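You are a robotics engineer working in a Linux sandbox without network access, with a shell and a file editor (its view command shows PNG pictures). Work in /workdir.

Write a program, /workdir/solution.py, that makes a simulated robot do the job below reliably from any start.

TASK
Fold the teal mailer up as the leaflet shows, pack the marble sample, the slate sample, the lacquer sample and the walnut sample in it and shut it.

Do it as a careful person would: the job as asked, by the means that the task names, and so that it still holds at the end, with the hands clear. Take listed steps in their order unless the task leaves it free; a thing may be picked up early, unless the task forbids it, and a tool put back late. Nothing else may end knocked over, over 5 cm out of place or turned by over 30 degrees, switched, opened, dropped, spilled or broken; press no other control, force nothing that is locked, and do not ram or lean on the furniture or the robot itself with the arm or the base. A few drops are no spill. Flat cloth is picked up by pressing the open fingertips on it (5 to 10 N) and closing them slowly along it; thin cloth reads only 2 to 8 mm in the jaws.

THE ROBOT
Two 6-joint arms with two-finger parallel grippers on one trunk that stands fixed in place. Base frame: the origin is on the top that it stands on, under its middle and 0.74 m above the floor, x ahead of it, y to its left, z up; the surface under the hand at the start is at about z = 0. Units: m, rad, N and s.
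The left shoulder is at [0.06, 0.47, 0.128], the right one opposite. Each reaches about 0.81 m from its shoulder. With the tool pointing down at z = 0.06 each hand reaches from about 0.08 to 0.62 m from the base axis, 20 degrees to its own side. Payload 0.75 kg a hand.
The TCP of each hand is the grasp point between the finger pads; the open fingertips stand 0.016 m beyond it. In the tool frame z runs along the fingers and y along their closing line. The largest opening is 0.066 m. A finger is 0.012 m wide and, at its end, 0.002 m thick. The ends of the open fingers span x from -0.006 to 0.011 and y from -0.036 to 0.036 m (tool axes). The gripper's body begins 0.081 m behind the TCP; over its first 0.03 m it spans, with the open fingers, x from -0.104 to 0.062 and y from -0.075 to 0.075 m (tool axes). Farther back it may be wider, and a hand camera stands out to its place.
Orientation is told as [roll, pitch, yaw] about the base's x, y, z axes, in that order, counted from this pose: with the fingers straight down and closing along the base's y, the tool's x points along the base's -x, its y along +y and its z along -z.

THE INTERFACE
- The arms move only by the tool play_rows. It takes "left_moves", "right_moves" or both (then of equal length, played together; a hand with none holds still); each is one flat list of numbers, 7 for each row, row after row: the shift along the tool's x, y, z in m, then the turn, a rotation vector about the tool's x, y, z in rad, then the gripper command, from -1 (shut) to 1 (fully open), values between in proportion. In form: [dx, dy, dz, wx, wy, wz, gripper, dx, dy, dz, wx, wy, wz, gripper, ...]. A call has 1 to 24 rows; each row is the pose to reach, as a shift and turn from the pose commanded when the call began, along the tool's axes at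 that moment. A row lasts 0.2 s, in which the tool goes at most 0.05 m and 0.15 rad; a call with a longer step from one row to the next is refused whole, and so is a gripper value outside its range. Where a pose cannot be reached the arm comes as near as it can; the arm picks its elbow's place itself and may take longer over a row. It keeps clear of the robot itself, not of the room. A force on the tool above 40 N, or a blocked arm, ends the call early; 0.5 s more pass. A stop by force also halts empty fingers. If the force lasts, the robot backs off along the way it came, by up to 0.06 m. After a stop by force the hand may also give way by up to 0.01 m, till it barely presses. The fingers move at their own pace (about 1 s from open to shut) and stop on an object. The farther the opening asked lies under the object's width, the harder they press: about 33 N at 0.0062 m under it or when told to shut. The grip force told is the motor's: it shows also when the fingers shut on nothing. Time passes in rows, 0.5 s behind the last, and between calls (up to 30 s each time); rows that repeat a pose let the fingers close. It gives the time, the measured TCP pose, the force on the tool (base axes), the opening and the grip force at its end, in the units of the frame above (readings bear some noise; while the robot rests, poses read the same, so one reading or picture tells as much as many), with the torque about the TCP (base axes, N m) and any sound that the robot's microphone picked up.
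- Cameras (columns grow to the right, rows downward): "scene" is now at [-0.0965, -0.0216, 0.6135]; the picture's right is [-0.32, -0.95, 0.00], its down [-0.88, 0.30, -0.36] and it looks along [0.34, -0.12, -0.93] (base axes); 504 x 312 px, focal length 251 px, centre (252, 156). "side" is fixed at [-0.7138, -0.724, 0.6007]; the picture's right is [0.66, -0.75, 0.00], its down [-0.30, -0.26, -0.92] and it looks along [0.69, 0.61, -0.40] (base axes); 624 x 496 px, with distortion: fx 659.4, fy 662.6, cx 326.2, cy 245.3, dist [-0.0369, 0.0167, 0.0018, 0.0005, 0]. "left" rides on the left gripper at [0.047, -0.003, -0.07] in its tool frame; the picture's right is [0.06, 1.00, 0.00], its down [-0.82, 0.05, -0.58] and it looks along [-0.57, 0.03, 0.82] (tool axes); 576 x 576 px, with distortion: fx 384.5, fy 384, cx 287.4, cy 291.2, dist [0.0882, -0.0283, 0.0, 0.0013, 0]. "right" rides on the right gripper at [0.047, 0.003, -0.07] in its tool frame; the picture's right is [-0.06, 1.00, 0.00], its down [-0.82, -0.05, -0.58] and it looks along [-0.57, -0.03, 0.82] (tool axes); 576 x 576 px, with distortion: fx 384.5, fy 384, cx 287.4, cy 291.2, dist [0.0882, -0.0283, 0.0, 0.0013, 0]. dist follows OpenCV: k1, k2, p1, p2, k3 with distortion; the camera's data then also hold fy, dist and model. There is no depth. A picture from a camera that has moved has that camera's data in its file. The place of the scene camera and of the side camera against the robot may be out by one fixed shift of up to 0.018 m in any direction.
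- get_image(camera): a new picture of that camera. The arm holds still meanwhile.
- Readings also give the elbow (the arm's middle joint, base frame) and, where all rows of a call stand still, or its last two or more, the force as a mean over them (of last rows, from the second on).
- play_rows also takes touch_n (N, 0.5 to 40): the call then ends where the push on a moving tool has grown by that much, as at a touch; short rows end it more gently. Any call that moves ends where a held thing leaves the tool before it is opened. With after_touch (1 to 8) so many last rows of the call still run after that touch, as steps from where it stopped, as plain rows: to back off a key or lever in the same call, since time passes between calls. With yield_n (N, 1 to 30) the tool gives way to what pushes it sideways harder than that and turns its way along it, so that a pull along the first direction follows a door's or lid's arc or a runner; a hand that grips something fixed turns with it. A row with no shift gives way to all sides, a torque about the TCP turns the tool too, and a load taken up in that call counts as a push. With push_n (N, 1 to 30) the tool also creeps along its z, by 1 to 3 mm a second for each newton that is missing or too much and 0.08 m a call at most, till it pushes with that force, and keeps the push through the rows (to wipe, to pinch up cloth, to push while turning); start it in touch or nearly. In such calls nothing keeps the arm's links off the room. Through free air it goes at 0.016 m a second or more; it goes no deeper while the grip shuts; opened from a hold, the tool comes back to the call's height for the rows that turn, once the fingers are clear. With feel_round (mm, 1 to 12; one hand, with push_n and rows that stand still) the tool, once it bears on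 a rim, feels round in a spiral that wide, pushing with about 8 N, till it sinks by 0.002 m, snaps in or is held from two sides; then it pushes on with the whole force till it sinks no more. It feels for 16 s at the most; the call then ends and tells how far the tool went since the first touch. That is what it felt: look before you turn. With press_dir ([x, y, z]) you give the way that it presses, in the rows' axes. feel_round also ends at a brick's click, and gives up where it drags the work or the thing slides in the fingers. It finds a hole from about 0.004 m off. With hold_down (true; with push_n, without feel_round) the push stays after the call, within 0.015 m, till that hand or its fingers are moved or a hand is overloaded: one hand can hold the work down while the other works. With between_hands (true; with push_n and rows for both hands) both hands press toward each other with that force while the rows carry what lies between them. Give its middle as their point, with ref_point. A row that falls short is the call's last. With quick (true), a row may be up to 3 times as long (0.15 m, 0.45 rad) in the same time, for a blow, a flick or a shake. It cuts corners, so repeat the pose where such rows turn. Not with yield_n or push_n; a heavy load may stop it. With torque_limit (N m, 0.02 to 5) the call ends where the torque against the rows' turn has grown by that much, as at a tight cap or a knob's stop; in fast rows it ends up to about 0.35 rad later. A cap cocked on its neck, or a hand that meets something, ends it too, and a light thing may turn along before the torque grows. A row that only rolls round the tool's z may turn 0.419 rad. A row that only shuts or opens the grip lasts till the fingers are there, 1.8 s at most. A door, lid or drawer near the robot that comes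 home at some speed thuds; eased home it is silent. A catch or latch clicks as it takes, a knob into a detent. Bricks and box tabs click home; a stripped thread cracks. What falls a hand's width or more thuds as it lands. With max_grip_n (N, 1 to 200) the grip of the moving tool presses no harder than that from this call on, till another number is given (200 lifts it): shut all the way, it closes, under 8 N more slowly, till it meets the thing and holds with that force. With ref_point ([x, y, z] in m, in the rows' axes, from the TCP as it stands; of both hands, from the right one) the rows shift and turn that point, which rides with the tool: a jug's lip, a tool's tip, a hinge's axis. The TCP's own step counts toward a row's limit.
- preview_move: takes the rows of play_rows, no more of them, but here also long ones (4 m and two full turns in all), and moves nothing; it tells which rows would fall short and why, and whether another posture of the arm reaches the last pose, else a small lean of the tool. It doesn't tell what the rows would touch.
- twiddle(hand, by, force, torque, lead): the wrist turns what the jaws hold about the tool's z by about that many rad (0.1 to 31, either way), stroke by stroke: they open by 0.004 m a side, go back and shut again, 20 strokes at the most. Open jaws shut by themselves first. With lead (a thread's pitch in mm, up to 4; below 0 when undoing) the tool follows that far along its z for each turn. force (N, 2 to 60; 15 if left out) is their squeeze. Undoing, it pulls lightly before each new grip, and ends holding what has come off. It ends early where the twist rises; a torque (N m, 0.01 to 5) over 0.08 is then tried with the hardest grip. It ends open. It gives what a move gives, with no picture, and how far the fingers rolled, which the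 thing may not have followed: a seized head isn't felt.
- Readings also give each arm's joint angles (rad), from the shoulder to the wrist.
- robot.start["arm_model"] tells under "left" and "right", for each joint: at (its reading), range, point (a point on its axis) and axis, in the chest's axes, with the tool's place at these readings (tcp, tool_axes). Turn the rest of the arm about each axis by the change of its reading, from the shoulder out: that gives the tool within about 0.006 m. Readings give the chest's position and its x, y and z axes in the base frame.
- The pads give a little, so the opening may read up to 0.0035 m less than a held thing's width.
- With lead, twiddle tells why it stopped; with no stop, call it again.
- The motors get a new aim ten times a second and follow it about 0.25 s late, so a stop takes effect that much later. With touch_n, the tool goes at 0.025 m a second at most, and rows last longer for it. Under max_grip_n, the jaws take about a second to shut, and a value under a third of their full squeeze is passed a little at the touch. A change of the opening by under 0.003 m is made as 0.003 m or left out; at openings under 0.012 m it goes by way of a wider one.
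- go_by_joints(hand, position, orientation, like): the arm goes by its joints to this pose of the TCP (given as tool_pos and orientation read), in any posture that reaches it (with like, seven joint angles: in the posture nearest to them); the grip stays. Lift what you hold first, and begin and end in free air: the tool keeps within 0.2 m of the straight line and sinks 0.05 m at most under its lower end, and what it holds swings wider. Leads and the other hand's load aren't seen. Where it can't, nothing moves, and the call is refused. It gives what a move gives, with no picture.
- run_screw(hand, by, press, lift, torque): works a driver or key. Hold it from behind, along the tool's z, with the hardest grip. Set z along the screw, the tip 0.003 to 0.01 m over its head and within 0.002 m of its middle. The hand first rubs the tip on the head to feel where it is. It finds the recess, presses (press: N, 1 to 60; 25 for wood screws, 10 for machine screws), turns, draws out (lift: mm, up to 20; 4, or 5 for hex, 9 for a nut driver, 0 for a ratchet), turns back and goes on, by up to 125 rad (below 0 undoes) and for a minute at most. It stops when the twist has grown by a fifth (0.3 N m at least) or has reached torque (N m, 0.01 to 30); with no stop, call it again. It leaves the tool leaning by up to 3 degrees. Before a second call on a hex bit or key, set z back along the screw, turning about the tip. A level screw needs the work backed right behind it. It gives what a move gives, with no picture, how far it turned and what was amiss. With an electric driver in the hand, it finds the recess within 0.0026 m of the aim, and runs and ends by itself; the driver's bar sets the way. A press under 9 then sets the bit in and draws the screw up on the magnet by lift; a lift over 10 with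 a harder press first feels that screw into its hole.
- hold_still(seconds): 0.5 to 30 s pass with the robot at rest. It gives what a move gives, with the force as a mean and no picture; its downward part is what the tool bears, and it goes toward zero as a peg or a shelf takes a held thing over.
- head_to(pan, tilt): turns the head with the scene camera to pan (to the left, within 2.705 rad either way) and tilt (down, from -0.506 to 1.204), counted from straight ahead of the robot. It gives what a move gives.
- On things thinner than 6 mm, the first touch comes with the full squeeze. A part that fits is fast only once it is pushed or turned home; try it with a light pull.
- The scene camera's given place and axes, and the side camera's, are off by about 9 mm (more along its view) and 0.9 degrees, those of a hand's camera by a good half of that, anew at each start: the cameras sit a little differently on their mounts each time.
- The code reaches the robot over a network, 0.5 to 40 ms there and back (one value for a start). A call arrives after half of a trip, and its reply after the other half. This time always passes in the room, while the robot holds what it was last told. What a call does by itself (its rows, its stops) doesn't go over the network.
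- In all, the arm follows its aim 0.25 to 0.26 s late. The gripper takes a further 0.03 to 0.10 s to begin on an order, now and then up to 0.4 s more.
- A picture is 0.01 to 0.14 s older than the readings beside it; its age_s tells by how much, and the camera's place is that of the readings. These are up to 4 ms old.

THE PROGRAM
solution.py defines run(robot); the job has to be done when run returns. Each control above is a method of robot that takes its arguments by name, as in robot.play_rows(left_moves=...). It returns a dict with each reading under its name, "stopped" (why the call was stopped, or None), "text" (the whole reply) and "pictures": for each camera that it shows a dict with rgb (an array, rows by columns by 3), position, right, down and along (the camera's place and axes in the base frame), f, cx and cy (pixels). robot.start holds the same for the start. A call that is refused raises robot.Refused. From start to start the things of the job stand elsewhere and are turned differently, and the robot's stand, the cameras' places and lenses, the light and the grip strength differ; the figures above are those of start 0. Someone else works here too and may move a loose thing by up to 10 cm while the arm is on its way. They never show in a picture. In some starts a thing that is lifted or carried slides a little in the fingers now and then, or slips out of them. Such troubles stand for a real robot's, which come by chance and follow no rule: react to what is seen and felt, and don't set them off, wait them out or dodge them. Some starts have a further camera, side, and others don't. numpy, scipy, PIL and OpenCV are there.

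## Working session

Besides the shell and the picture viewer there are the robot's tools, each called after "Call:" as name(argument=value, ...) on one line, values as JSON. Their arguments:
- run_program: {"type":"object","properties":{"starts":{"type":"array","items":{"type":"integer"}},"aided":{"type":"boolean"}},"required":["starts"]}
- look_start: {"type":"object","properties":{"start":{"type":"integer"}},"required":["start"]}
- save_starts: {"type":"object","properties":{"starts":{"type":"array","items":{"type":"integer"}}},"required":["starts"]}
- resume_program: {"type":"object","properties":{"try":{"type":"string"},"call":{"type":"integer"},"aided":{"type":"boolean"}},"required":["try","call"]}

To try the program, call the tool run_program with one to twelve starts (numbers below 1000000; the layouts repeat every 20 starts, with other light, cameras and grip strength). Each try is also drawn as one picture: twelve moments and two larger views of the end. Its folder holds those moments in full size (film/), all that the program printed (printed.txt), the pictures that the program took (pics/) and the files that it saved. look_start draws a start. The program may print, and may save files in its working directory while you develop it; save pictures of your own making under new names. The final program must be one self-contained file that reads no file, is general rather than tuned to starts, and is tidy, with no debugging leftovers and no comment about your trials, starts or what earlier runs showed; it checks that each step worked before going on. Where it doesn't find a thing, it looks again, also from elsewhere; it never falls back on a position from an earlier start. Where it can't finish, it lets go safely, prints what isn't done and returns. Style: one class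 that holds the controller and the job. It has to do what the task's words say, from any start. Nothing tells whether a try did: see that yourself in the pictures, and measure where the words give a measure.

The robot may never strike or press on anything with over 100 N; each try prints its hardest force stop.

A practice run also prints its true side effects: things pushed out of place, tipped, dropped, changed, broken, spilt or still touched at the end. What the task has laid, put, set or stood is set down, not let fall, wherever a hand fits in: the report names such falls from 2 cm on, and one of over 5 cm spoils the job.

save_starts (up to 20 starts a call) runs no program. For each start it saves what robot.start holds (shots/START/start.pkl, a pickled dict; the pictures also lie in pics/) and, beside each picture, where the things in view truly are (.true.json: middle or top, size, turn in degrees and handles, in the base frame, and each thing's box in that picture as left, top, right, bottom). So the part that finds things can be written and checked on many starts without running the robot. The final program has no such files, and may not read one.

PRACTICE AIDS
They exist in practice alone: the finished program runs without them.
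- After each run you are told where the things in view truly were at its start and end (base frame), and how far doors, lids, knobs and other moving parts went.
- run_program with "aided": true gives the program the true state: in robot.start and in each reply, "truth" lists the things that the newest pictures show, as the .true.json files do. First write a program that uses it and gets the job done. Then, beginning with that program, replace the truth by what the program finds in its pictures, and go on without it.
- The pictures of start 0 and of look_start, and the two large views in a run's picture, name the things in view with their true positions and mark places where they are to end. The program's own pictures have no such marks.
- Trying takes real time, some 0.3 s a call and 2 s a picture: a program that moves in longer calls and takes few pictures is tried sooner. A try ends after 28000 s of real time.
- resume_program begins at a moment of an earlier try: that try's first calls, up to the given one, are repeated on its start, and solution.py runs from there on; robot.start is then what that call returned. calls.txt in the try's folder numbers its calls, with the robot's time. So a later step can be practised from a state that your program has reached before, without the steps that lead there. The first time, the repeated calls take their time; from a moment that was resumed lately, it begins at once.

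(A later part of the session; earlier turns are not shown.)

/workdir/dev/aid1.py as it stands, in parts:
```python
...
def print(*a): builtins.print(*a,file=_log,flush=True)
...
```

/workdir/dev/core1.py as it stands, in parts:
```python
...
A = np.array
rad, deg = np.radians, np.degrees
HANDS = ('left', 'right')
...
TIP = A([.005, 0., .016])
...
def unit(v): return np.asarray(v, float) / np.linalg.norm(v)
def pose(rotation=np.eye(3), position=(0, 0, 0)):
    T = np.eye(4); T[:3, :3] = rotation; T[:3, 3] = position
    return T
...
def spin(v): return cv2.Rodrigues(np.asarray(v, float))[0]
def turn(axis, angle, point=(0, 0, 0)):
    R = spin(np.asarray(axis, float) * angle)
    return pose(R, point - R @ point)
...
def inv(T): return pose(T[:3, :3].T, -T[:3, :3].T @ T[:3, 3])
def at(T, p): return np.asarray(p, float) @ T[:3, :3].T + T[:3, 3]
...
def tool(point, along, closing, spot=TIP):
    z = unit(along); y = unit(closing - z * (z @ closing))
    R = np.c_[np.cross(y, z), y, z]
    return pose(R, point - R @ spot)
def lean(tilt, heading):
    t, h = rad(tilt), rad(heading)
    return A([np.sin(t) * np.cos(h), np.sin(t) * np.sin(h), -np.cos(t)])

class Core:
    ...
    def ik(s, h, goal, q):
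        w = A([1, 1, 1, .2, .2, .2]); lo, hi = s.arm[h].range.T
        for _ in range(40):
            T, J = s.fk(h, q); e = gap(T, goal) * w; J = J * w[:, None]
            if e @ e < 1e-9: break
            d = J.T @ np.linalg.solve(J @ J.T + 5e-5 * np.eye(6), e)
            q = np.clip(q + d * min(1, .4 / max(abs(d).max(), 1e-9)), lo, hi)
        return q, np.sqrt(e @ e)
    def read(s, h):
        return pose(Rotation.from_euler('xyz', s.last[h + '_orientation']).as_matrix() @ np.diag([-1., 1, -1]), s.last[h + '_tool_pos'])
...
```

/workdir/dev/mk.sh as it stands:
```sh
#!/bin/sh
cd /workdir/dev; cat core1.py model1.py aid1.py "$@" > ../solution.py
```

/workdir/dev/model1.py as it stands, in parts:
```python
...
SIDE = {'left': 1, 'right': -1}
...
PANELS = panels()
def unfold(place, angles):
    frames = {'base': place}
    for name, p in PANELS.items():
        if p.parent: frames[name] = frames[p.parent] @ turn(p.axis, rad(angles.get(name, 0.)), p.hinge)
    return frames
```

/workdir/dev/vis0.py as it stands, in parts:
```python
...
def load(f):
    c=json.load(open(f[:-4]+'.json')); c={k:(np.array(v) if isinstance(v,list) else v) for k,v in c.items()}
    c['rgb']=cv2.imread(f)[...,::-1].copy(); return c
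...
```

Call:
run_program(starts=[0], aided=true)

```text
start 0: the program ran to its end; ended at 365 s after 103 calls; force stops 0; side effects: mailer front is still touched; picture: runs/021_start0/film.png
truly, at the start (base frame, m): teal mailer middle [0.125, 0.146, 0.002], turned -92.0 degrees; marble sample middle [0.141, -0.23, 0.014], turned 179.0 degrees; teal mailer inside top [0.129, 0.146, 0.003], turned -92.0 degrees; slate sample middle [0.056, -0.318, 0.014], turned 179.0 degrees; lacquer sample middle [0.063, -0.225, 0.014], turned 173.0 degrees; walnut sample middle [0.134, -0.324, 0.014], turned 173.0 degrees; fingertip towel middle [0.454, 0.679, 0.019], its own corners [[0.475, 0.755, 0.003], [0.546, 0.674, 0.003], [0.334, 0.617, 0.003], [0.465, 0.736, 0.029]], 33% lying open; teal mailer left lid wing middle [0.315, 0.249, 0.002], turned to 0.0 degrees (shut 90.0, open 0.0); blue pyjama top middle [0.324, -0.4, 0.029], its own corners (two of the hem, then the upper outer ends) [[0.372, -0.42, 0.002], [0.306, -0.414, 0.001], [0.238, -0.42, 0.001], [0.389, -0.362, 0.001]], the middle of its top edge [0.269, -0.385, 0.022], 20% lying open; fingertip towel middle [0.28, 0.71, 0.023], its own corners [[0.336, 0.695, 0.003], [0.292, 0.608, 0.003], [0.227, 0.621, 0.003], [0.358, 0.745, 0.003]], 27% lying open; teal mailer left back ear middle [0.222, 0.265, 0.002], turned to 0.0 degrees (shut 90.0, open 0.0); teal mailer left inner wall middle [0.133, 0.345, 0.002], turned to 0.0 degrees (shut 90.0, open 0.0); teal mailer left wall top middle [0.132, 0.311, 0.002], turned to 0.0 degrees (shut 90.0, open 0.0); sample board middle [0.098, -0.274, 0.005], turned 176.0 degrees; teal mailer left outer wall middle [0.13, 0.276, 0.002], turned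 to 0.0 degrees (shut 90.0, open 0.0); teal mailer tuck flap middle [0.397, 0.135, 0.002], turned to -0.0 degrees (shut 90.0, open 0.0)
truly, at the end (base frame, m): teal mailer middle [0.138, 0.204, 0.002], turned -93.0 degrees; marble sample middle [0.141, -0.23, 0.014], turned 179.0 degrees; teal mailer inside top [0.142, 0.204, 0.003], turned -93.0 degrees; slate sample middle [0.056, -0.318, 0.014], turned 179.0 degrees; lacquer sample middle [0.063, -0.225, 0.014], turned 173.0 degrees; walnut sample middle [0.134, -0.324, 0.014], turned 173.0 degrees; teal mailer front wall middle [0.075, 0.207, 0.033], turned to 86.8 degrees (shut 90.0, open 0.0); teal mailer left front ear middle [0.077, 0.329, 0.031], turned to -8.3 degrees (shut 90.0, open 0.0); teal mailer left outer wall middle [0.144, 0.334, 0.002], turned to 0.0 degrees (shut 90.0, open 0.0); teal mailer left wall top middle [0.146, 0.369, 0.002], turned to 0.0 degrees (shut 90.0, open 0.0); teal mailer right front ear middle [0.065, 0.085, 0.031], turned to -8.3 degrees (shut 90.0, open 0.0); teal mailer right inner wall middle [0.128, 0.005, 0.002], turned to -0.0 degrees (shut 90.0, open 0.0); teal mailer right wall top middle [0.13, 0.039, 0.002], turned to -0.0 degrees (shut 90.0, open 0.0); teal mailer back wall middle [0.231, 0.199, 0.002], turned to -0.0 degrees (shut 90.0, open 0.0); teal mailer right outer wall middle [0.131, 0.074, 0.002], turned to 0.3 degrees (shut 90.0, open 0.0); teal mailer left inner wall middle [0.147, 0.403, 0.002], turned to -0.0 degrees (shut 90.0, open 0.0)
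truly, parts that move: teal mailer left lid wing turns from 90 (shut) to 0 (open) degrees: 0 at the start, 0 to 0 on the way, 0 at the end; teal mailer left back ear turns from 90 (shut) to 0 (open) degrees: 0 at the start, 0 to 0.2 on the way, 0.2 at the end; teal mailer left inner wall turns from 90 (shut) to 0 (open) degrees: 0 at the start, 0 to 0 on the way, -0 at the end; teal mailer left wall top turns from 90 (shut) to 0 (open) degrees: 0 at the start, 0 to 0 on the way, 0 at the end; teal mailer left outer wall turns from 90 (shut) to 0 (open) degrees: 0 at the start, 0 to 0.2 on the way, 0 at the end; teal mailer tuck flap turns from 90 (shut) to 0 (open) degrees: -0 at the start, -0 to -0 on the way, -0 at the end; teal mailer right wall top turns from 90 (shut) to 0 (open) degrees: 0 at the start, 0 to 0 on the way, -0 at the end; teal mailer right outer wall turns from 90 (shut) to 0 (open) degrees: 0 at the start, 0 to 0.3 on the way, 0.3 at the end
```

```bash
cd /workdir; cut -c1-220 runs/021_start0/log.txt | sed 's/ q \[.*//; s/tilt 0//' | tail -n +3 | head -90
```

```text
press r tip [-0.4 19.7  4.2] err [-0.4 -0.2 -0. ] [-0.2 -0.6  0.3] F [-0.8, 0.8, 11.3] w 0.0
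dragged r tip [ 5.4 76.9  3.6] err [ 7.6  1.6 -0.8] [ 0.1 -0.7 -0.4] F [1.2, -14.8, 16.4] w 0.0
TR dragged t 14.3 [0.133, 0.204, 0.001] -3.4  {}
TR held t 15.2 [0.133, 0.204, 0.002] -3.4  {}
touch l tip [-141.9   34.8    0.3] err [-2.4  0.1  0.7] [-0.   0.5 -0.2] F [-1.0, 3.8, 21.2] w 0.0
press l tip [-141.9   34.8    0.4] err [-2.4  0.1  0. ] [-0.   0.3 -0.2] F [1.1, 2.9, 13.3] w 0.0
slid l tip [-125.5   37.5    0.5] err [-1.9  2.6 -0. ] [ 0.  -0.2  0.3] F [-17.0, 1.6, 6.8] w 0.0
lift l tip [-116.1   37.3   26.6] err [ 0.6  2.3 -2.4] [ 0.1 -0.6 -0.3] F [-14.5, -0.6, -3.6] w 0.0
TR lift t 30.3 [0.136, 0.203, 0.002] -3.6  {'fwa': 24.8}
TR off t 31.2 [0.136, 0.203, 0.002] -3.5  {'fwa': 5.7}
MARK lifted call 30 t 32.3
under l tip [-97.2  39.    9.4] err [-5.5 -0.4  0.9] [-0.5  0.6 -0.6] F [-11.0, -0.1, 8.1] w 0.0198
TR under t 37.7 [0.136, 0.203, 0.002] -3.5  {'fwa': 13.0}
 l tip [-79.   38.9  29.9] err [-2.2 -0.8 -2.1] [-0.5 -0.2 -0.7] F [-6.2, -4.2, -7.0] w 0.021
TR up t 39.0 [0.136, 0.202, 0.002] -3.5  {'fwa': 45.4}
grip l tip [-83.6  39.4  25.4] err [-0.  -0.8 -0.5] [-0.1  0.3 -0.3] F [0.2, 3.4, 0.2] w 0.0018
TR gripped t 43.9 [0.138, 0.2, 0.003] -4.6 tilt 1 {'fwa': 45.8, 'bwa': 1.0}
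MARK gripped call 45 t 45.0
 l tip [-54.8  44.   33.6] err [ 3.7  2.5 -0.3] [ 0.1 -1.1 -0.4] F [-2.2, 8.2, 13.6] w 0.0018
TR at 100 dwell 0 t 48.0 [0.142, 0.206, 0.002] -4.4  {'fwa': 98.6}
TR    released t 52.3 [0.142, 0.205, 0.002] -3.3  {'fwa': 48.7}
 l tip [-54.2  35.4  38.3] err [ 6.2 -2.3  4.5] [-0.5 -1.4  0.1] F [-0.1, 7.0, 23.2] w 0.0018
TR at 100 dwell 10 t 68.1 [0.144, 0.204, 0.002] -3.3  {'fwa': 98.6}
TR    released t 72.5 [0.144, 0.204, 0.002] -3.2  {'fwa': 57.1}
 l tip [-57.6  36.2  37.3] err [ 5.  -2.3  3.5] [-0.7 -0.9  0.2] F [-0.4, 2.2, 19.2] w 0.0018
TR at 100 dwell 30 t 108.0 [0.143, 0.204, 0.002] -3.7  {'fwa': 99.1}
TR    released t 112.0 [0.142, 0.204, 0.002] -3.6  {'fwa': 57.7}
 l tip [-57.4  36.8  35.8] err [ 4.1 -1.7  1.9] [-0.3 -0.8  0.3] F [-0.9, 1.9, 13.1] w 0.0018
TR at 100 dwell 90 t 208.8 [0.142, 0.202, 0.002] -3.2  {'fwa': 99.2}
TR    released t 212.7 [0.14, 0.204, 0.002] -2.9  {'fwa': 57.7}
 l tip [-35.5  38.3  23.2] err [ 1.9 -0.8  3. ] [ 0.1 -1.  -0.4] F [-6.1, 4.6, 20.5] w 0.0021
TR at 145 dwell 0 t 217.8 [0.141, 0.203, 0.002] -3.3  {'fwa': 140.3, 'lfe': -4.3, 'rfe': -4.3}
TR    released t 221.8 [0.141, 0.203, 0.002] -2.9  {'fwa': 72.0, 'lfe': -1.0, 'rfe': -1.0}
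 l tip [-35.5  38.8  20.3] err [ 3.3 -1.2  0.1] [ 0.  -0.9 -0.3] F [-4.0, 0.6, 12.8] w 0.0018
TR at 145 dwell 30 t 257.6 [0.14, 0.202, 0.002] -4.0  {'fwa': 144.9, 'lfe': -19.8, 'rfe': -19.8}
TR    released t 261.5 [0.138, 0.205, 0.002] -2.1  {'fwa': 86.5, 'lfe': -8.3, 'rfe': -8.3}
 l tip [-31.7  38.6  19.8] err [ 3.6 -0.1 -0.3] [ 0.2 -1.1 -0.3] F [-3.4, 0.8, 11.4] w 0.0018
TR at 145 dwell 90 t 358.3 [0.142, 0.202, 0.002] -3.7  {'fwa': 144.5, 'lfe': -19.0, 'rfe': -19.0}
TR    released t 362.4 [0.138, 0.205, 0.002] -2.1  {'fwa': 86.5, 'lfe': -8.3, 'rfe': -8.3}
```

```bash
cd /workdir
cd dev; cat > plan.py <<'EOF'
import pickle,numpy as np,cv2
from scipy.spatial import ConvexHull
exec(open('/workdir/dev/core1.py').read()+open('/workdir/dev/model1.py').read())
np.set_printoptions(precision=2,suppress=True,linewidth=200)
class _R: start=pickle.load(open('/workdir/shots/0/start.pkl','rb'))
C=Core(_R)
def box(x,y,z): return A([[a,b,c] for a in x for b in y for c in z])
def hand_parts(w):
    P={}
    for k,n in((1,'f+'),(-1,'f-')):
        P[n]=np.r_[box((-.001,.011),(k*w/2,k*(w/2+.002)),(.016,)),box((-.026,.030),(k*(w/2+.002),k*(w/2+.024)),(-.046,)),box((-.02,.02),(k*(w/2+.003),k*(w/2+.022)),(-.069,))]
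    P['rail']=box((-.02,.02),(-.075,.075),(-.092,-.069))
    P['cube']=box((.02,.06),(-.011,.011),(-.085,-.06))
    P['body']=box((-.035,.035),(-.035,.035),(-.225,-.089))
    P['d405']=np.r_[box((-.125,-.06),(-.03,.03),(-.145,-.1)),box((-.104,),(-.03,.03),(-.083,)),box((-.03,),(-.02,.02),(-.13,-.11))]
    return P
_H={}
def hulls(w):
    w=round(w,3)
    if w not in _H:
        _H[w]={}
        for n,p in hand_parts(w).items():
            h=ConvexHull(p); e=np.unique(h.equations.round(5),axis=0)
            E={tuple(sorted((s[i],s[j]))) for s in h.simplices for i,j in((0,1),(1,2),(0,2))}
            pts=np.concatenate([np.linspace(p[a],p[b],2+int(np.linalg.norm(p[a]-p[b])/.02)) for a,b in E])
            _H[w][n]=(e,pts,p,h.simplices)
    return _H[w]
def cloud(outline):
    o=(outline*1000).astype(np.float32); g=np.mgrid[o[:,0].min():o[:,0].max():7,o[:,1].min():o[:,1].max():7].reshape(2,-1).T
    g=A([p for p in g if cv2.pointPolygonTest(o,(float(p[0]),float(p[1])),False)>0]).reshape(-1,2)
    e=np.concatenate([np.linspace(a,b,2+int(np.linalg.norm(a-b)/4)) for a,b in zip(o,np.roll(o,1,0))])
    g=np.r_[g,e]/1000; return np.c_[g,np.full(len(g),.0015)]
CLOUD={n:cloud(p.outline) for n,p in PANELS.items()}
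def segd(P,a,b):
    t=np.clip((P-a)@(b-a)/((b-a)@(b-a)),0,1); return np.linalg.norm(P-a-t[:,None]*(b-a),axis=1)
def env(P):
    d={'mast':segd(P,A([0,0,0.]),A([-.10,0,.6])).min()-.03,'foot':np.maximum(np.hypot(P[:,0],P[:,1])-.05,P[:,2]-.06).min(),
       'leaf':np.maximum(np.maximum((.39+.35*P[:,2]-P[:,0])*.94,P[:,2]-.27),np.maximum(P[:,1]-.46,-.2-P[:,1])).min()}
    for y in(.47,-.47):
        r=np.hypot(P[:,0]-.06,P[:,1]-y); d['base%d'%np.sign(y)]=np.minimum(np.maximum(r-.11,P[:,2]-.03),np.maximum(r-.075,P[:,2]-.16)).min()
    return d
def check(B,ang,hands,skip=(),seeds={}):
    """hands: {h:(T,w)}; returns list of (clearance mm, what), joints"""
    F=unfold(B,ang); out=[]; W={}; Q={}
    cl={n:at(F[n],c) for n,c in CLOUD.items()}
    for h,(T,w) in hands.items():
        H=hulls(w); Ti=inv(T); loc={n:at(Ti,c) for n,c in cl.items()}
        seed=seeds.get(h)
        if seed is None:
            sh=C.arm[h].point[0]; best=None
            az=np.arctan2(*(at(T,-.2*Z)-sh)[1::-1])*C.arm[h].axis[0][2]
            for r in(-2,0,2):
                q,e=C.ik(h,T,A([az,.2,1.9,0,1.,r])); k=e*1e3+abs(q[3])+(q[4]<0)*.5
                if best is None or k<best[0]: best=k,q
            seed=best[1]
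        q,e=C.ik(h,T,seed); Q[h]=q
        if e>.001: out.append((-e*1000,h[0]+':ik'))
        lim=np.minimum(q-C.arm[h].range[:,0],C.arm[h].range[:,1]-q); out.append((lim.min()*100,h[0]+':lim%d'%lim.argmin()))
        out.append(((.606-np.linalg.norm(at(T,-.2*Z)-C.arm[h].point[1]))*1000,h[0]+':reach'))
        W[h]=np.concatenate([at(T,v[1]) for v in H.values()])
        for pn,(e,pts,_,_) in H.items():
            P=at(T,pts)
            if pn[0]=='f': P=P[pts[:,2]<.002]
            out.append((P[:,2].min()*1000,f'{h[0]}:{pn}/table'))
            for n,L in loc.items():
                if pn[0]=='f':
                    if (h,n) in skip or n=='base': continue
                    L=L[np.linalg.norm(L-TIP,axis=1)>.008]
                out.append((((L@e[:,:3].T+e[:,3]).max(1).min()-.0015)*1000,f'{h[0]}:{pn}/{n}'))
        out+=[(v*1000,f'{h[0]}/{n}') for n,v in env(W[h]).items()]
        a=C.arm[h]; T2=np.eye(4)
        for i in range(2): T2=T2@turn(a.axis[i],q[i]-a.zero[i],a.point[i])
        el=at(T2,a.point[2]); wr=at(T,-.2*Z); W[h+'arm']=(el,wr); arm=np.linspace(el,wr,12)
        out+=[(v*1000-35,f'{h[0]}arm/{n}') for n,v in env(arm).items() if n!='base%d'%SIDE[h]]
        out+=[(segd(c,el,wr).min()*1000-35,f'{h[0]}arm/{n}') for n,c in cl.items() if n in('lid','tuck flap') or 'wing' in n]
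        out.append((segd(W[h],a.point[1],el).min()*1000-35,h[0]+'/upper'))
    if len(hands)==2:
        for h,o in(HANDS,HANDS[::-1]):
            L=at(inv(hands[h][0]),W[o])
            out+=[((L@e[:,:3].T+e[:,3]).max(1).min()*1000-15,f'{h[0]}:{pn}/hand') for pn,(e,*_) in hulls(hands[h][1]).items()]
            out.append((segd(W[o],*W[h+'arm']).min()*1000-50,h[0]+'arm/hand'))
    return sorted(out),Q
def boxenv(B,ang):
    F=unfold(B,ang); o=[]
    for n,c in CLOUD.items():
        P=at(F[n],c)
        o+=[(v*1000,f'{n}/{k}') for k,v in env(P).items() if k=='leaf' or P[:,2].max()>.008]
    return sorted(o)
def fmt(o,n=4): return ' '.join('%s=%.0f'%(w,d) for d,w in o[:n])
def place(x,y,yaw): return pose(spin(Z*rad(yaw)),(x,y,0))
def draw(B,ang,hands,views=((200,35),(270,10),(180,89))):
    F=unfold(B,ang); polys=[]
    for n,p in PANELS.items(): polys.append((at(F[n],np.c_[p.outline,0*p.outline[:,0]+.0015]),(150,150,20)))
    for h,(T,w) in hands.items():
        for pn,(e,pts,p,S) in hulls(w).items(): polys+=[(at(T,p[s]),(70,70,200) if h=='left' else (70,160,70)) for s in S]
    ims=[]
    for az,el in views:
        d=-A([np.cos(rad(el))*np.cos(rad(az)),np.cos(rad(el))*np.sin(rad(az)),np.sin(rad(el))]); r=unit(np.cross(d,Z)); dn=np.cross(d,r); c=B[:3,3]+Z*.08
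        im=np.full((330,400,3),255,np.uint8)
        for P,col in sorted(polys,key=lambda x:-(x[0].mean(0)@d)+(x[0][:,2].max()<.004)*-1):
            n=np.cross(P[1]-P[0],P[2]-P[0]); k=.6+.4*abs(n@unit([.3,.5,.8]))/(np.linalg.norm(n)+1e-12)
            px=(np.c_[(P-c)@r,(P-c)@dn]*620+[200,165]).astype(np.int32); cv2.fillPoly(im,[px],[int(v*k) for v in col])
            if len(P)>3: cv2.polylines(im,[px],True,(0,0,0))
        ims.append(im)
    return np.hstack(ims)
def grab(p,tilt,heading,roll=0,spot=TIP):
    """roll 0: closing line in the tilt plane with +y up; 90: camera cube below"""
    z=lean(tilt,heading); up=lean(tilt+90,heading); T=tool(A(p)/1000,z,up,spot); return turn(z,rad(roll),A(p)/1000)@T
EOF
cat > d1.py <<'EOF'
from plan import *
T=grab((0,0,0),45,0,0); print(T[:3,:3]); print(grab((0,0,0),45,0,90)[:3,:3])
for x,y,yaw in((.08,.2,0),(.085,.195,10),(.095,.195,20),(.11,.19,30)):
    B=place(x,y,yaw); print(x,y,yaw)
    for a in({},{'back wall':45},{'back wall':90},{'back wall':125},{'back wall':150}): print('   ',a,fmt(boxenv(B,a),3))
EOF
python d1.py
```

```text
[[ 0.    0.71  0.71]
 [ 1.    0.    0.  ]
 [ 0.    0.71 -0.71]]
[[ 0.71  0.    0.71]
 [ 0.   -1.    0.  ]
 [ 0.71  0.   -0.71]]
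0.08 0.2 0
    {} tuck flap/leaf=8 lid/leaf=62 left lid wing/leaf=68
    {'back wall': 45} left back ear/base1=35 back wall/base1=83 left lid wing/base1=95
    {'back wall': 90} left back ear/base1=33 left lid wing/base1=60 back wall/base1=83
    {'back wall': 125} left back ear/base1=20 right lid wing/foot=43 left lid wing/base1=43
    {'back wall': 150} right lid wing/foot=13 left back ear/base1=15 left lid wing/base1=25
0.085 0.195 10
    {} tuck flap/leaf=-3 lid/leaf=47 right lid wing/leaf=53
    {'back wall': 45} left back ear/base1=20 left lid wing/base1=70 back wall/base1=74
    {'back wall': 90} left back ear/base1=19 left lid wing/base1=55 back wall/base1=74
    {'back wall': 125} left back ear/base1=14 left lid wing/base1=44 right lid wing/foot=56
    {'back wall': 150} left back ear/base1=13 right lid wing/foot=15 right lid wing/mast=34
0.095 0.195 20
    {} tuck flap/leaf=-11 lid/leaf=34 right lid wing/leaf=38
    {'back wall': 45} left back ear/base1=8 left lid wing/base1=45 back wall/base1=65
    {'back wall': 90} left back ear/base1=8 left lid wing/base1=50 back wall/base1=65
    {'back wall': 125} left back ear/base1=8 left lid wing/base1=46 back wall/base1=65
    {'back wall': 150} left back ear/base1=8 right lid wing/foot=30 tuck flap/foot=37
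0.11 0.19 30
    {} tuck flap/leaf=-15 right lid wing/leaf=18 lid/leaf=24
    {'back wall': 45} left back ear/base1=6 left lid wing/base1=36 back wall/base1=62
    {'back wall': 90} left back ear/base1=11 left lid wing/base1=50 back wall/base1=66
    {'back wall': 125} left back ear/base1=11 left lid wing/base1=54 back wall/base1=66
    {'back wall': 150} left back ear/base1=12 tuck flap/mast=38 tuck flap/foot=39
```

```bash
cd /workdir; ls; ls dev; cat dev/core1.py
```

```text
dev
pics
runs
shots
solution.py
start0
aid1.py
base0.py
base1.py
cal0.pkl
cal9.pkl
calfit.py
calfit2.py
core1.py
d1.py
exp14.py
exp16.py
exp18.py
exp19.py
exp20.py
exp21.py
fake.py
fit0.py
kin.py
lay.py
mk.sh
model1.py
plan.py
trk.py
trk2.py
trk3.py
trk4.py
vis0.py
import re
from types import SimpleNamespace
import cv2
import numpy as np
from scipy.spatial.transform import Rotation
A = np.array
rad, deg = np.radians, np.degrees
HANDS = ('left', 'right')
JOINTS = [0, 1, 3, 4, 5, 6]
FRICTION = A([.0045, .026, .008, 0., 0., .002])
STIFFNESS = A([95., 265., 200., 25., 45., 10.])
TIP = A([.005, 0., .016])
JAW = .066
X, Y, Z = np.eye(3)

def unit(v): return np.asarray(v, float) / np.linalg.norm(v)
def pose(rotation=np.eye(3), position=(0, 0, 0)):
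    T = np.eye(4); T[:3, :3] = rotation; T[:3, 3] = position
    return T
def shift(v): return pose(position=v)
def spin(v): return cv2.Rodrigues(np.asarray(v, float))[0]
def turn(axis, angle, point=(0, 0, 0)):
    R = spin(np.asarray(axis, float) * angle)
    return pose(R, point - R @ point)
def rotvec(R): return Rotation.from_matrix(R[:3, :3]).as_rotvec()
def inv(T): return pose(T[:3, :3].T, -T[:3, :3].T @ T[:3, 3])
def at(T, p): return np.asarray(p, float) @ T[:3, :3].T + T[:3, 3]
def gap(a, b): return np.r_[b[:3, 3] - a[:3, 3], rotvec(b[:3, :3] @ a[:3, :3].T)]
def blend(a, b, t):
    d = gap(a, b) * t
    return pose(spin(d[3:]) @ a[:3, :3], a[:3, 3] + d[:3])
def tool(point, along, closing, spot=TIP):
    z = unit(along); y = unit(closing - z * (z @ closing))
    R = np.c_[np.cross(y, z), y, z]
    return pose(R, point - R @ spot)
def lean(tilt, heading):
    t, h = rad(tilt), rad(heading)
    return A([np.sin(t) * np.cos(h), np.sin(t) * np.sin(h), -np.cos(t)])

class Core:
    def __init__(s, robot):
        s.robot, s.last, s.arm = robot, robot.start, {}
        chest = A(robot.start['chest position'])
        for h in HANDS:
            m = (robot.start.get('arm_model') or s.models)[h]
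            axis = A(m['axis'])[JOINTS]
            s.arm[h] = SimpleNamespace(zero=A(m['at'])[JOINTS], range=A(m['range'])[JOINTS], point=A(m['point'])[JOINTS] + chest,
                axis=axis / np.linalg.norm(axis, axis=1)[:, None], home=pose(Rotation.from_matrix(A(m['tool_axes']).T).as_matrix(), m['tcp'] + chest),
                offset=np.zeros(6), mount=np.eye(4), slack=np.zeros(6), trim=np.zeros(6), lags=[], load=np.zeros(3), opening=s.last[h + '_grip_width'])
            s.resync(h)
    def fk(s, h, q):
        a = s.arm[h]; T = np.eye(4); P = np.empty((6, 3)); W = np.empty((6, 3))
        for i in range(6):
            P[i], W[i] = at(T, a.point[i]), T[:3, :3] @ a.axis[i]
            T = T @ turn(a.axis[i], q[i] - a.zero[i], a.point[i])
        T = T @ a.home
        return T, np.r_[np.cross(W, T[:3, 3] - P).T, W.T]
    def ik(s, h, goal, q):
        w = A([1, 1, 1, .2, .2, .2]); lo, hi = s.arm[h].range.T
        for _ in range(40):
            T, J = s.fk(h, q); e = gap(T, goal) * w; J = J * w[:, None]
            if e @ e < 1e-9: break
            d = J.T @ np.linalg.solve(J @ J.T + 5e-5 * np.eye(6), e)
            q = np.clip(q + d * min(1, .4 / max(abs(d).max(), 1e-9)), lo, hi)
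        return q, np.sqrt(e @ e)
    def read(s, h):
        return pose(Rotation.from_euler('xyz', s.last[h + '_orientation']).as_matrix() @ np.diag([-1., 1, -1]), s.last[h + '_tool_pos'])
    def joints(s, h): return s.ik(h, s.read(h), A(s.last[h + '_joint angles'])[JOINTS])[0]
    def where(s, h): return s.fk(h, s.joints(h) + s.arm[h].offset)[0]
    def resync(s, h):
        a = s.arm[h]; a.aim = s.read(h); a.q = s.joints(h); a.goal = s.where(h); a.slack = np.zeros(6); a.trim = np.zeros(6); a.load = np.zeros(3)
    def line(s, h, goal, opening=None, start=None, step=.035, load=None):
        a = s.arm[h]; start = a.goal if start is None else start; d = gap(start, goal)
        n = max(1, int(np.ceil(max(np.linalg.norm(d[:3]) / step, np.linalg.norm(d[3:]) / min(.11, step * 8)))))
        return [(blend(start, goal, k / n), opening, load) for k in range(1, n + 1)]
    def aims(s, h, path):
        a = s.arm[h]; out = []
        for T, opening, load in path:
            q, miss = s.ik(h, T, a.q + a.offset)
            if miss > .002: print('   ik miss', h, round(miss, 4), q.round(2))
            a.load = a.load if load is None else A(load, float)
            a.opening = a.opening if opening is None else opening
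            J = s.fk(h, q)[1]; strain = J[:3].T @ a.load / STIFFNESS
            q = q - a.offset
            a.trim *= np.exp(-abs(q - a.q) / .03)
            a.slack = np.clip(a.slack + (q - a.q) / .004, -1, 1); a.q, a.goal = q, T
            a.drag = FRICTION * a.slack
            a.drag[1] *= max(.15, np.hypot(*(at(T, -.2 * Z) - a.point[1])[:2]) - .05)
            weight = A([w * (np.exp(-((q - p) ** 2) @ [1, 6, 3, 3, 2, .3] / .8) + .02) for p, w, _ in a.lags]).reshape(-1, 6)
            bias = (weight * A([r for _, _, r in a.lags]).reshape(-1, 6)).sum(0) / (weight.sum(0) + .3)
            a.lead = a.drag + bias + a.trim + strain
            out.append((s.fk(h, q + a.lead)[0], a.opening))
        return out
    def play(s, **paths):
        n = max(map(len, paths.values()))
        aims = {h: [(s.arm[h].aim, None)] + s.aims(h, p + p[-1:] * (n - len(p))) for h, p in paths.items()}
        rows = {h: [] for h in aims}
        for k in range(n):
            d = A([gap(p[k][0], p[k + 1][0]) for p in aims.values()])
            m = 1 + int(max(np.linalg.norm(d[:, :3], axis=1).max() / .048, np.linalg.norm(d[:, 3:], axis=1).max() / .145))
            for h, p in aims.items(): rows[h] += [(blend(p[k][0], p[k + 1][0], j / m), p[k + 1][1]) for j in range(1, m + 1)]
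        for i in range(0, len(rows[h]), 24):
            moves = {}
            for h in rows:
                back = inv(s.arm[h].aim); moves[h + '_moves'] = flat = []
                for T, opening in rows[h][i:i + 24]:
                    D = back @ T; flat += [*D[:3, 3].tolist(), *rotvec(D).tolist(), float(np.clip(2 * opening / JAW - 1, -1, 1))]
                s.arm[h].aim = T
            s.last = s.robot.play_rows(**moves); s.called()
            notes = [l for l in s.last['text'].split('\n') if not re.match(r'(left|right|time_s|chest|head)[ _:]', l)]
            if notes: print('   TEXT', ' | '.join(notes)[:400])
            if s.last['stopped'] or 'short' in s.last['text']:
                print('   STOP', s.last['stopped'])
                for h in (HANDS if s.last['stopped'] else rows): s.resync(h)
                return False
        return True
    def called(s): pass
    def learn(s, h, before):
        a = s.arm[h]; q = s.joints(h); lag = a.q + a.lead - q - a.drag
        moved = (abs(q - before) > .004) & ((q - before) * a.slack > 0) | (FRICTION == 0)
        if abs(lag).max() < .06: a.lags = a.lags[-60:] + [(q, moved * 1., lag)]
    def settle(s, h, tolerance=.0012, tries=3):
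        a = s.arm[h]
        for k in range(tries):
            if np.linalg.norm(gap(s.where(h), a.goal)[:3]) < tolerance: return
            e = a.q - s.joints(h); back = (e * a.slack < 0) & (abs(e) > .002) & (FRICTION > 0)
            a.slack = np.where(back, np.sign(e), a.slack)
            a.trim = np.where(back, 0, a.trim + np.where((e * a.slack > 0) | (FRICTION == 0), .8 * e, 0))
            s.play(**{h: [(a.goal, None, None)]})
    def go(s, h, goal, opening=None, step=.035, exact=False, load=None, hold=0):
        p = s.line(h, goal, opening, step=step, load=load); before = s.joints(h)
        ok = s.play(**{h: p + p[-1:] * hold})
        if ok and exact is not None and not s.arm[h].load.any(): s.learn(h, before)
        if ok and exact: s.settle(h)
        return ok
    def wait(s, seconds):
        while seconds > 0:
            s.last = s.robot.hold_still(seconds=min(seconds, 30)); seconds -= 30; s.called()
```

```bash
cd /workdir/dev; cat model1.py aid1.py mk.sh exp21.py
```

```text
CARD = .003
SIDE = {'left': 1, 'right': -1}

def panels():
    both = lambda half: half + [(u, -v) for u, v in half[::-1]]
    table = {
        'base': (None, (0, 0), Y, both([(61.5, 98.3), (-61.3, 98.3)])),
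        'front wall': ('base', (-61.3, 0), Y, both([(-61.3, 95), (-124, 95), (-124, 11), (-117, 8), (-113, 2)])),
        'back wall': ('base', (61.5, 0), -Y, both([(124.6, 95), (61.5, 95)])),
        'lid': ('back wall', (124.6, 0), -Y, both([(244.1, 87), (124.6, 87)])),
        'tuck flap': ('lid', (244.1, 0), -Y, both([(302, 65), (299.5, 74), (293, 80.5), (284, 83), (244.1, 83)]))}
    ear = [(122, 95), (120.5, 129), (107, 152), (64.5, 152), (64.5, 95)]
    for side, k in SIDE.items():
        for name, parent, v, outline in (
                ('front ear', 'front wall', 95, [(-u, v) for u, v in ear[::-1]]),
                ('back ear', 'back wall', 95, ear),
                ('lid wing', 'lid', 87, [(238, 87), (220, 141), (177, 141), (160, 131), (147, 120), (136, 108), (128, 95), (127, 87)]),
                ('outer wall', 'base', 98.3, [(62, 98.3), (62, 161.3), (-62, 161.3), (-62, 98.3)]),
                ('wall top', side + ' outer wall', 161.3, [(60, 161.3), (60, 168.1), (-60, 168.1), (-60, 161.3)]),
                ('inner wall', side + ' wall top', 168.1, [(59, 168.1), (56, 226), (-56, 226), (-59, 168.1)])):
            table[side + ' ' + name] = (parent, (0, k * v), k * X, [(u, k * v) for u, v in outline[::k]])
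    return {name: SimpleNamespace(parent=parent, hinge=A([u, v, 1.5]) / 1000, axis=axis, outline=A(outline) / 1000)
            for name, (parent, (u, v), axis, outline) in table.items()}

PANELS = panels()

def unfold(place, angles):
    frames = {'base': place}
    for name, p in PANELS.items():
        if p.parent: frames[name] = frames[p.parent] @ turn(p.axis, rad(angles.get(name, 0.)), p.hinge)
    return frames
import builtins, pickle, os
np.set_printoptions(precision=4,suppress=True,linewidth=200)
_log=open('log.txt','w')
def print(*a): builtins.print(*a,file=_log,flush=True)
CAL={0:{'left':[5.79,-1.42,2.98,-26.11,4.34,28.68],'right':[4.56,2.76,-5.64,-19.31,18.48,-22.24]}}
class Aid(Core):
    def __init__(s,robot,resume=None):
        s.n=0; s.T={t['name']:t for t in robot.start.get('truth',[])}
        if resume:
            d=pickle.load(open('/workdir/runs/%s/state_%s.pkl'%resume,'rb')); s.__dict__.update(d); s.robot=robot
        else:
            Core.__init__(s,robot)
            for h in HANDS: s.arm[h].offset=A(CAL[0][h])/1000; s.resync(h)
    def called(s): s.n+=1
    def mark(s,name):
        s.wait(0.5)
        d={k:v for k,v in s.__dict__.items() if k!='robot'}; d['last']={k:v for k,v in s.last.items() if k!='pictures'}
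        pickle.dump(d,open('state_%s.pkl'%name,'wb')); print('MARK',name,'call',s.n,'t',s.last['time_s'])
    def show(s,h,tag=''):
        T=s.where(h); e=gap(s.arm[h].goal,T)
        print(tag,h[0],'tip',at(inv(s.B),at(T,TIP))*1000//.1/10,'err',(e[:3]*1000).round(1),deg(e[3:]).round(1),'F',s.last[h+'_wrist_force'],'w',s.last[h+'_grip_width'],'q',s.arm[h].q.round(2))
    def tr(s,tag='',cams=('scene',)):
        T={}
        for c in cams:
            r=s.robot.get_image(camera=c); s.called()
            for t in r['truth']: T[t['name']]=t
        s.T.update(T); s.ang={n[12:]:t['now'] for n,t in s.T.items() if 'now' in t and 'mailer' in n}
        m=s.T['teal mailer']
        if 'teal mailer' in T:
            s.B=pose(spin(Z*rad(m['yaw']+90)),[*m['centre'][:2],0])
            F=unfold(np.eye(4),s.ang); P=[((0,0),m['centre'])]
            for n,p in PANELS.items():
                t=T.get('teal mailer '+n)
                if t and n not in('base',) and 'ear' not in n and 'wing' not in n and (p.parent=='base' or 'teal mailer '+p.parent in T and abs(s.ang.get(p.parent,0))<1): P.append((at(F[n],p.hinge)[:2],t['pivot']))
            a=A([complex(*p[0]) for p in P]); b=A([complex(*p[1][:2]) for p in P])
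            r=((b-b.mean())*np.conj(a-a.mean())).sum()+.001*np.exp(1j*rad(m['yaw']+90)); r/=abs(r); o=b.mean()-r*a.mean()
            s.B=pose(spin(Z*np.angle(r)),[o.real,o.imag,0])
        print('TR',tag,'t',s.last['time_s'],m['centre'] if 'teal mailer' in T else '?',round(deg(rotvec(s.B)[2]),1),'tilt',m.get('tilt'),{''.join(w[:2] if w in('wall','wing') else w[0] for w in n[12:].split()):t['now'] for n,t in T.items() if 'now' in t and 'mailer' in n and abs(t['now'])>0.5})
    def head(s,pan,tilt):
        s.last=s.robot.head_to(pan=pan,tilt=tilt); s.called()
    def press(s,h,goal,force):
        """down onto a surface at goal, then bear on it"""
        s.go(h,shift(Z*.012)@goal,exact=True)
        s.go(h,shift(-Z*.001)@goal,step=.005,load=[0,0,-6]); s.show(h,'touch')
        z=s.where(h)[2,3]-goal[2,3]
        s.go(h,shift(Z*z)@goal,load=[0,0,-force],hold=1); s.show(h,'press')
        return z
#!/bin/sh
cd /workdir/dev; cat core1.py model1.py aid1.py "$@" > ../solution.py
def run(robot):
    s=Aid(robot); s.head(0.5,1.2); s.tr('start'); B=s.B
    hold=B@tool(A([.0,.02,.003]),lean(45,115),X)
    s.go('right',shift([0,-.15,.15])@hold,0); s.go('right',shift([0,0,.05])@hold)
    z=s.press('right',hold,10)
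    hold=shift([0,.055,0])@hold; s.go('right',shift(Z*z)@hold,step=.008,load=[0,5,-10]); s.show('right','dragged'); s.tr('dragged')
    s.go('right',s.where('right'),load=[0,0,-22],hold=1); s.tr('held'); B=s.B
    w=.0; push=9
    s.go('left',B@tool(A([.02,.10,.2]),-Z,X+Y),w)
    spot=TIP-Y*(w/2+.001); al=lean(55,0)
    P=lambda u,z:B@tool(A([u,.035,z]),al,X,spot)
    s.go('left',P(-.140,.06),w)
    z=s.press('left',P(-.140,0),5)
    s.go('left',P(-.124,z),step=.005,load=[push,0,-5]); s.show('left','slid')
    r=.0627
    s.play(left=[(P(-.0613-r*np.cos(t),z+r*np.sin(t)),None,push*A([np.cos(t),0,-np.sin(t)])+2*A([np.sin(t),0,np.cos(t)])*min(1,t*3)) for t in rad(np.linspace(0,27,14))]); s.show('left','lift'); s.tr('lift',('scene','left'))
    s.go('left',shift([-.02,0,.03])@s.arm['left'].goal,load=[0,0,0]); s.tr('off',('scene','left')); B=s.B
    if s.ang.get('front wall',0)<2: return
    s.mark('lifted')
    G=lambda t,r=.033:B@turn(Y,rad(t),A([-.0613,0,.0015]))@tool(A([-.0613-r,.04,.0015]),X,Z)
    w=.02; spot=TIP-Y*(w/2+.001)
    P=lambda u,z:B@tool(A([u,.04,z]),al,X,spot)
    s.go('left',P(-.138,.012),w,exact=True); s.go('left',P(-.136,z),step=.005,load=[0,0,-3]); s.go('left',P(-.098,z),step=.006,load=[2,0,-3]); s.show('left','under'); s.tr('under',('scene','left'))
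    s.go('left',G(48)@shift(Y*.009),step=.008,load=[0,0,0]); s.show('left'); s.tr('up',('scene','left'))
    s.play(left=[(G(48)@shift(Y*.009*k),w*k,None) for k in (.7,.4,0,0,0,0)]); s.show('left','grip')
    s.go('right',shift([0,-.01,.03])@hold,load=[0,0,0]); s.go('right',shift([0,-.2,.15])@hold); s.tr('gripped')
    s.mark('gripped')
    if s.ang['front wall']<38: return
    cur=48
    for top,dwell in((100,0),(100,10),(100,30),(100,90),(145,0),(145,30),(145,90)):
        s.play(left=[(G(t),None,[0,0,-6]) for t in np.linspace(cur,top,12)]); s.wait(dwell); s.show('left'); s.tr('at %d dwell %d'%(top,dwell),('scene','left'))
        if s.ang['front wall']<80: return
        cur=top*.6
        s.play(left=[(G(t),None,[0,0,0]) for t in np.linspace(top,cur,10)]+[(G(cur),.04,None)]*5); s.tr('   released',('scene','left'))
        s.go('left',G(cur),0,hold=5)
```

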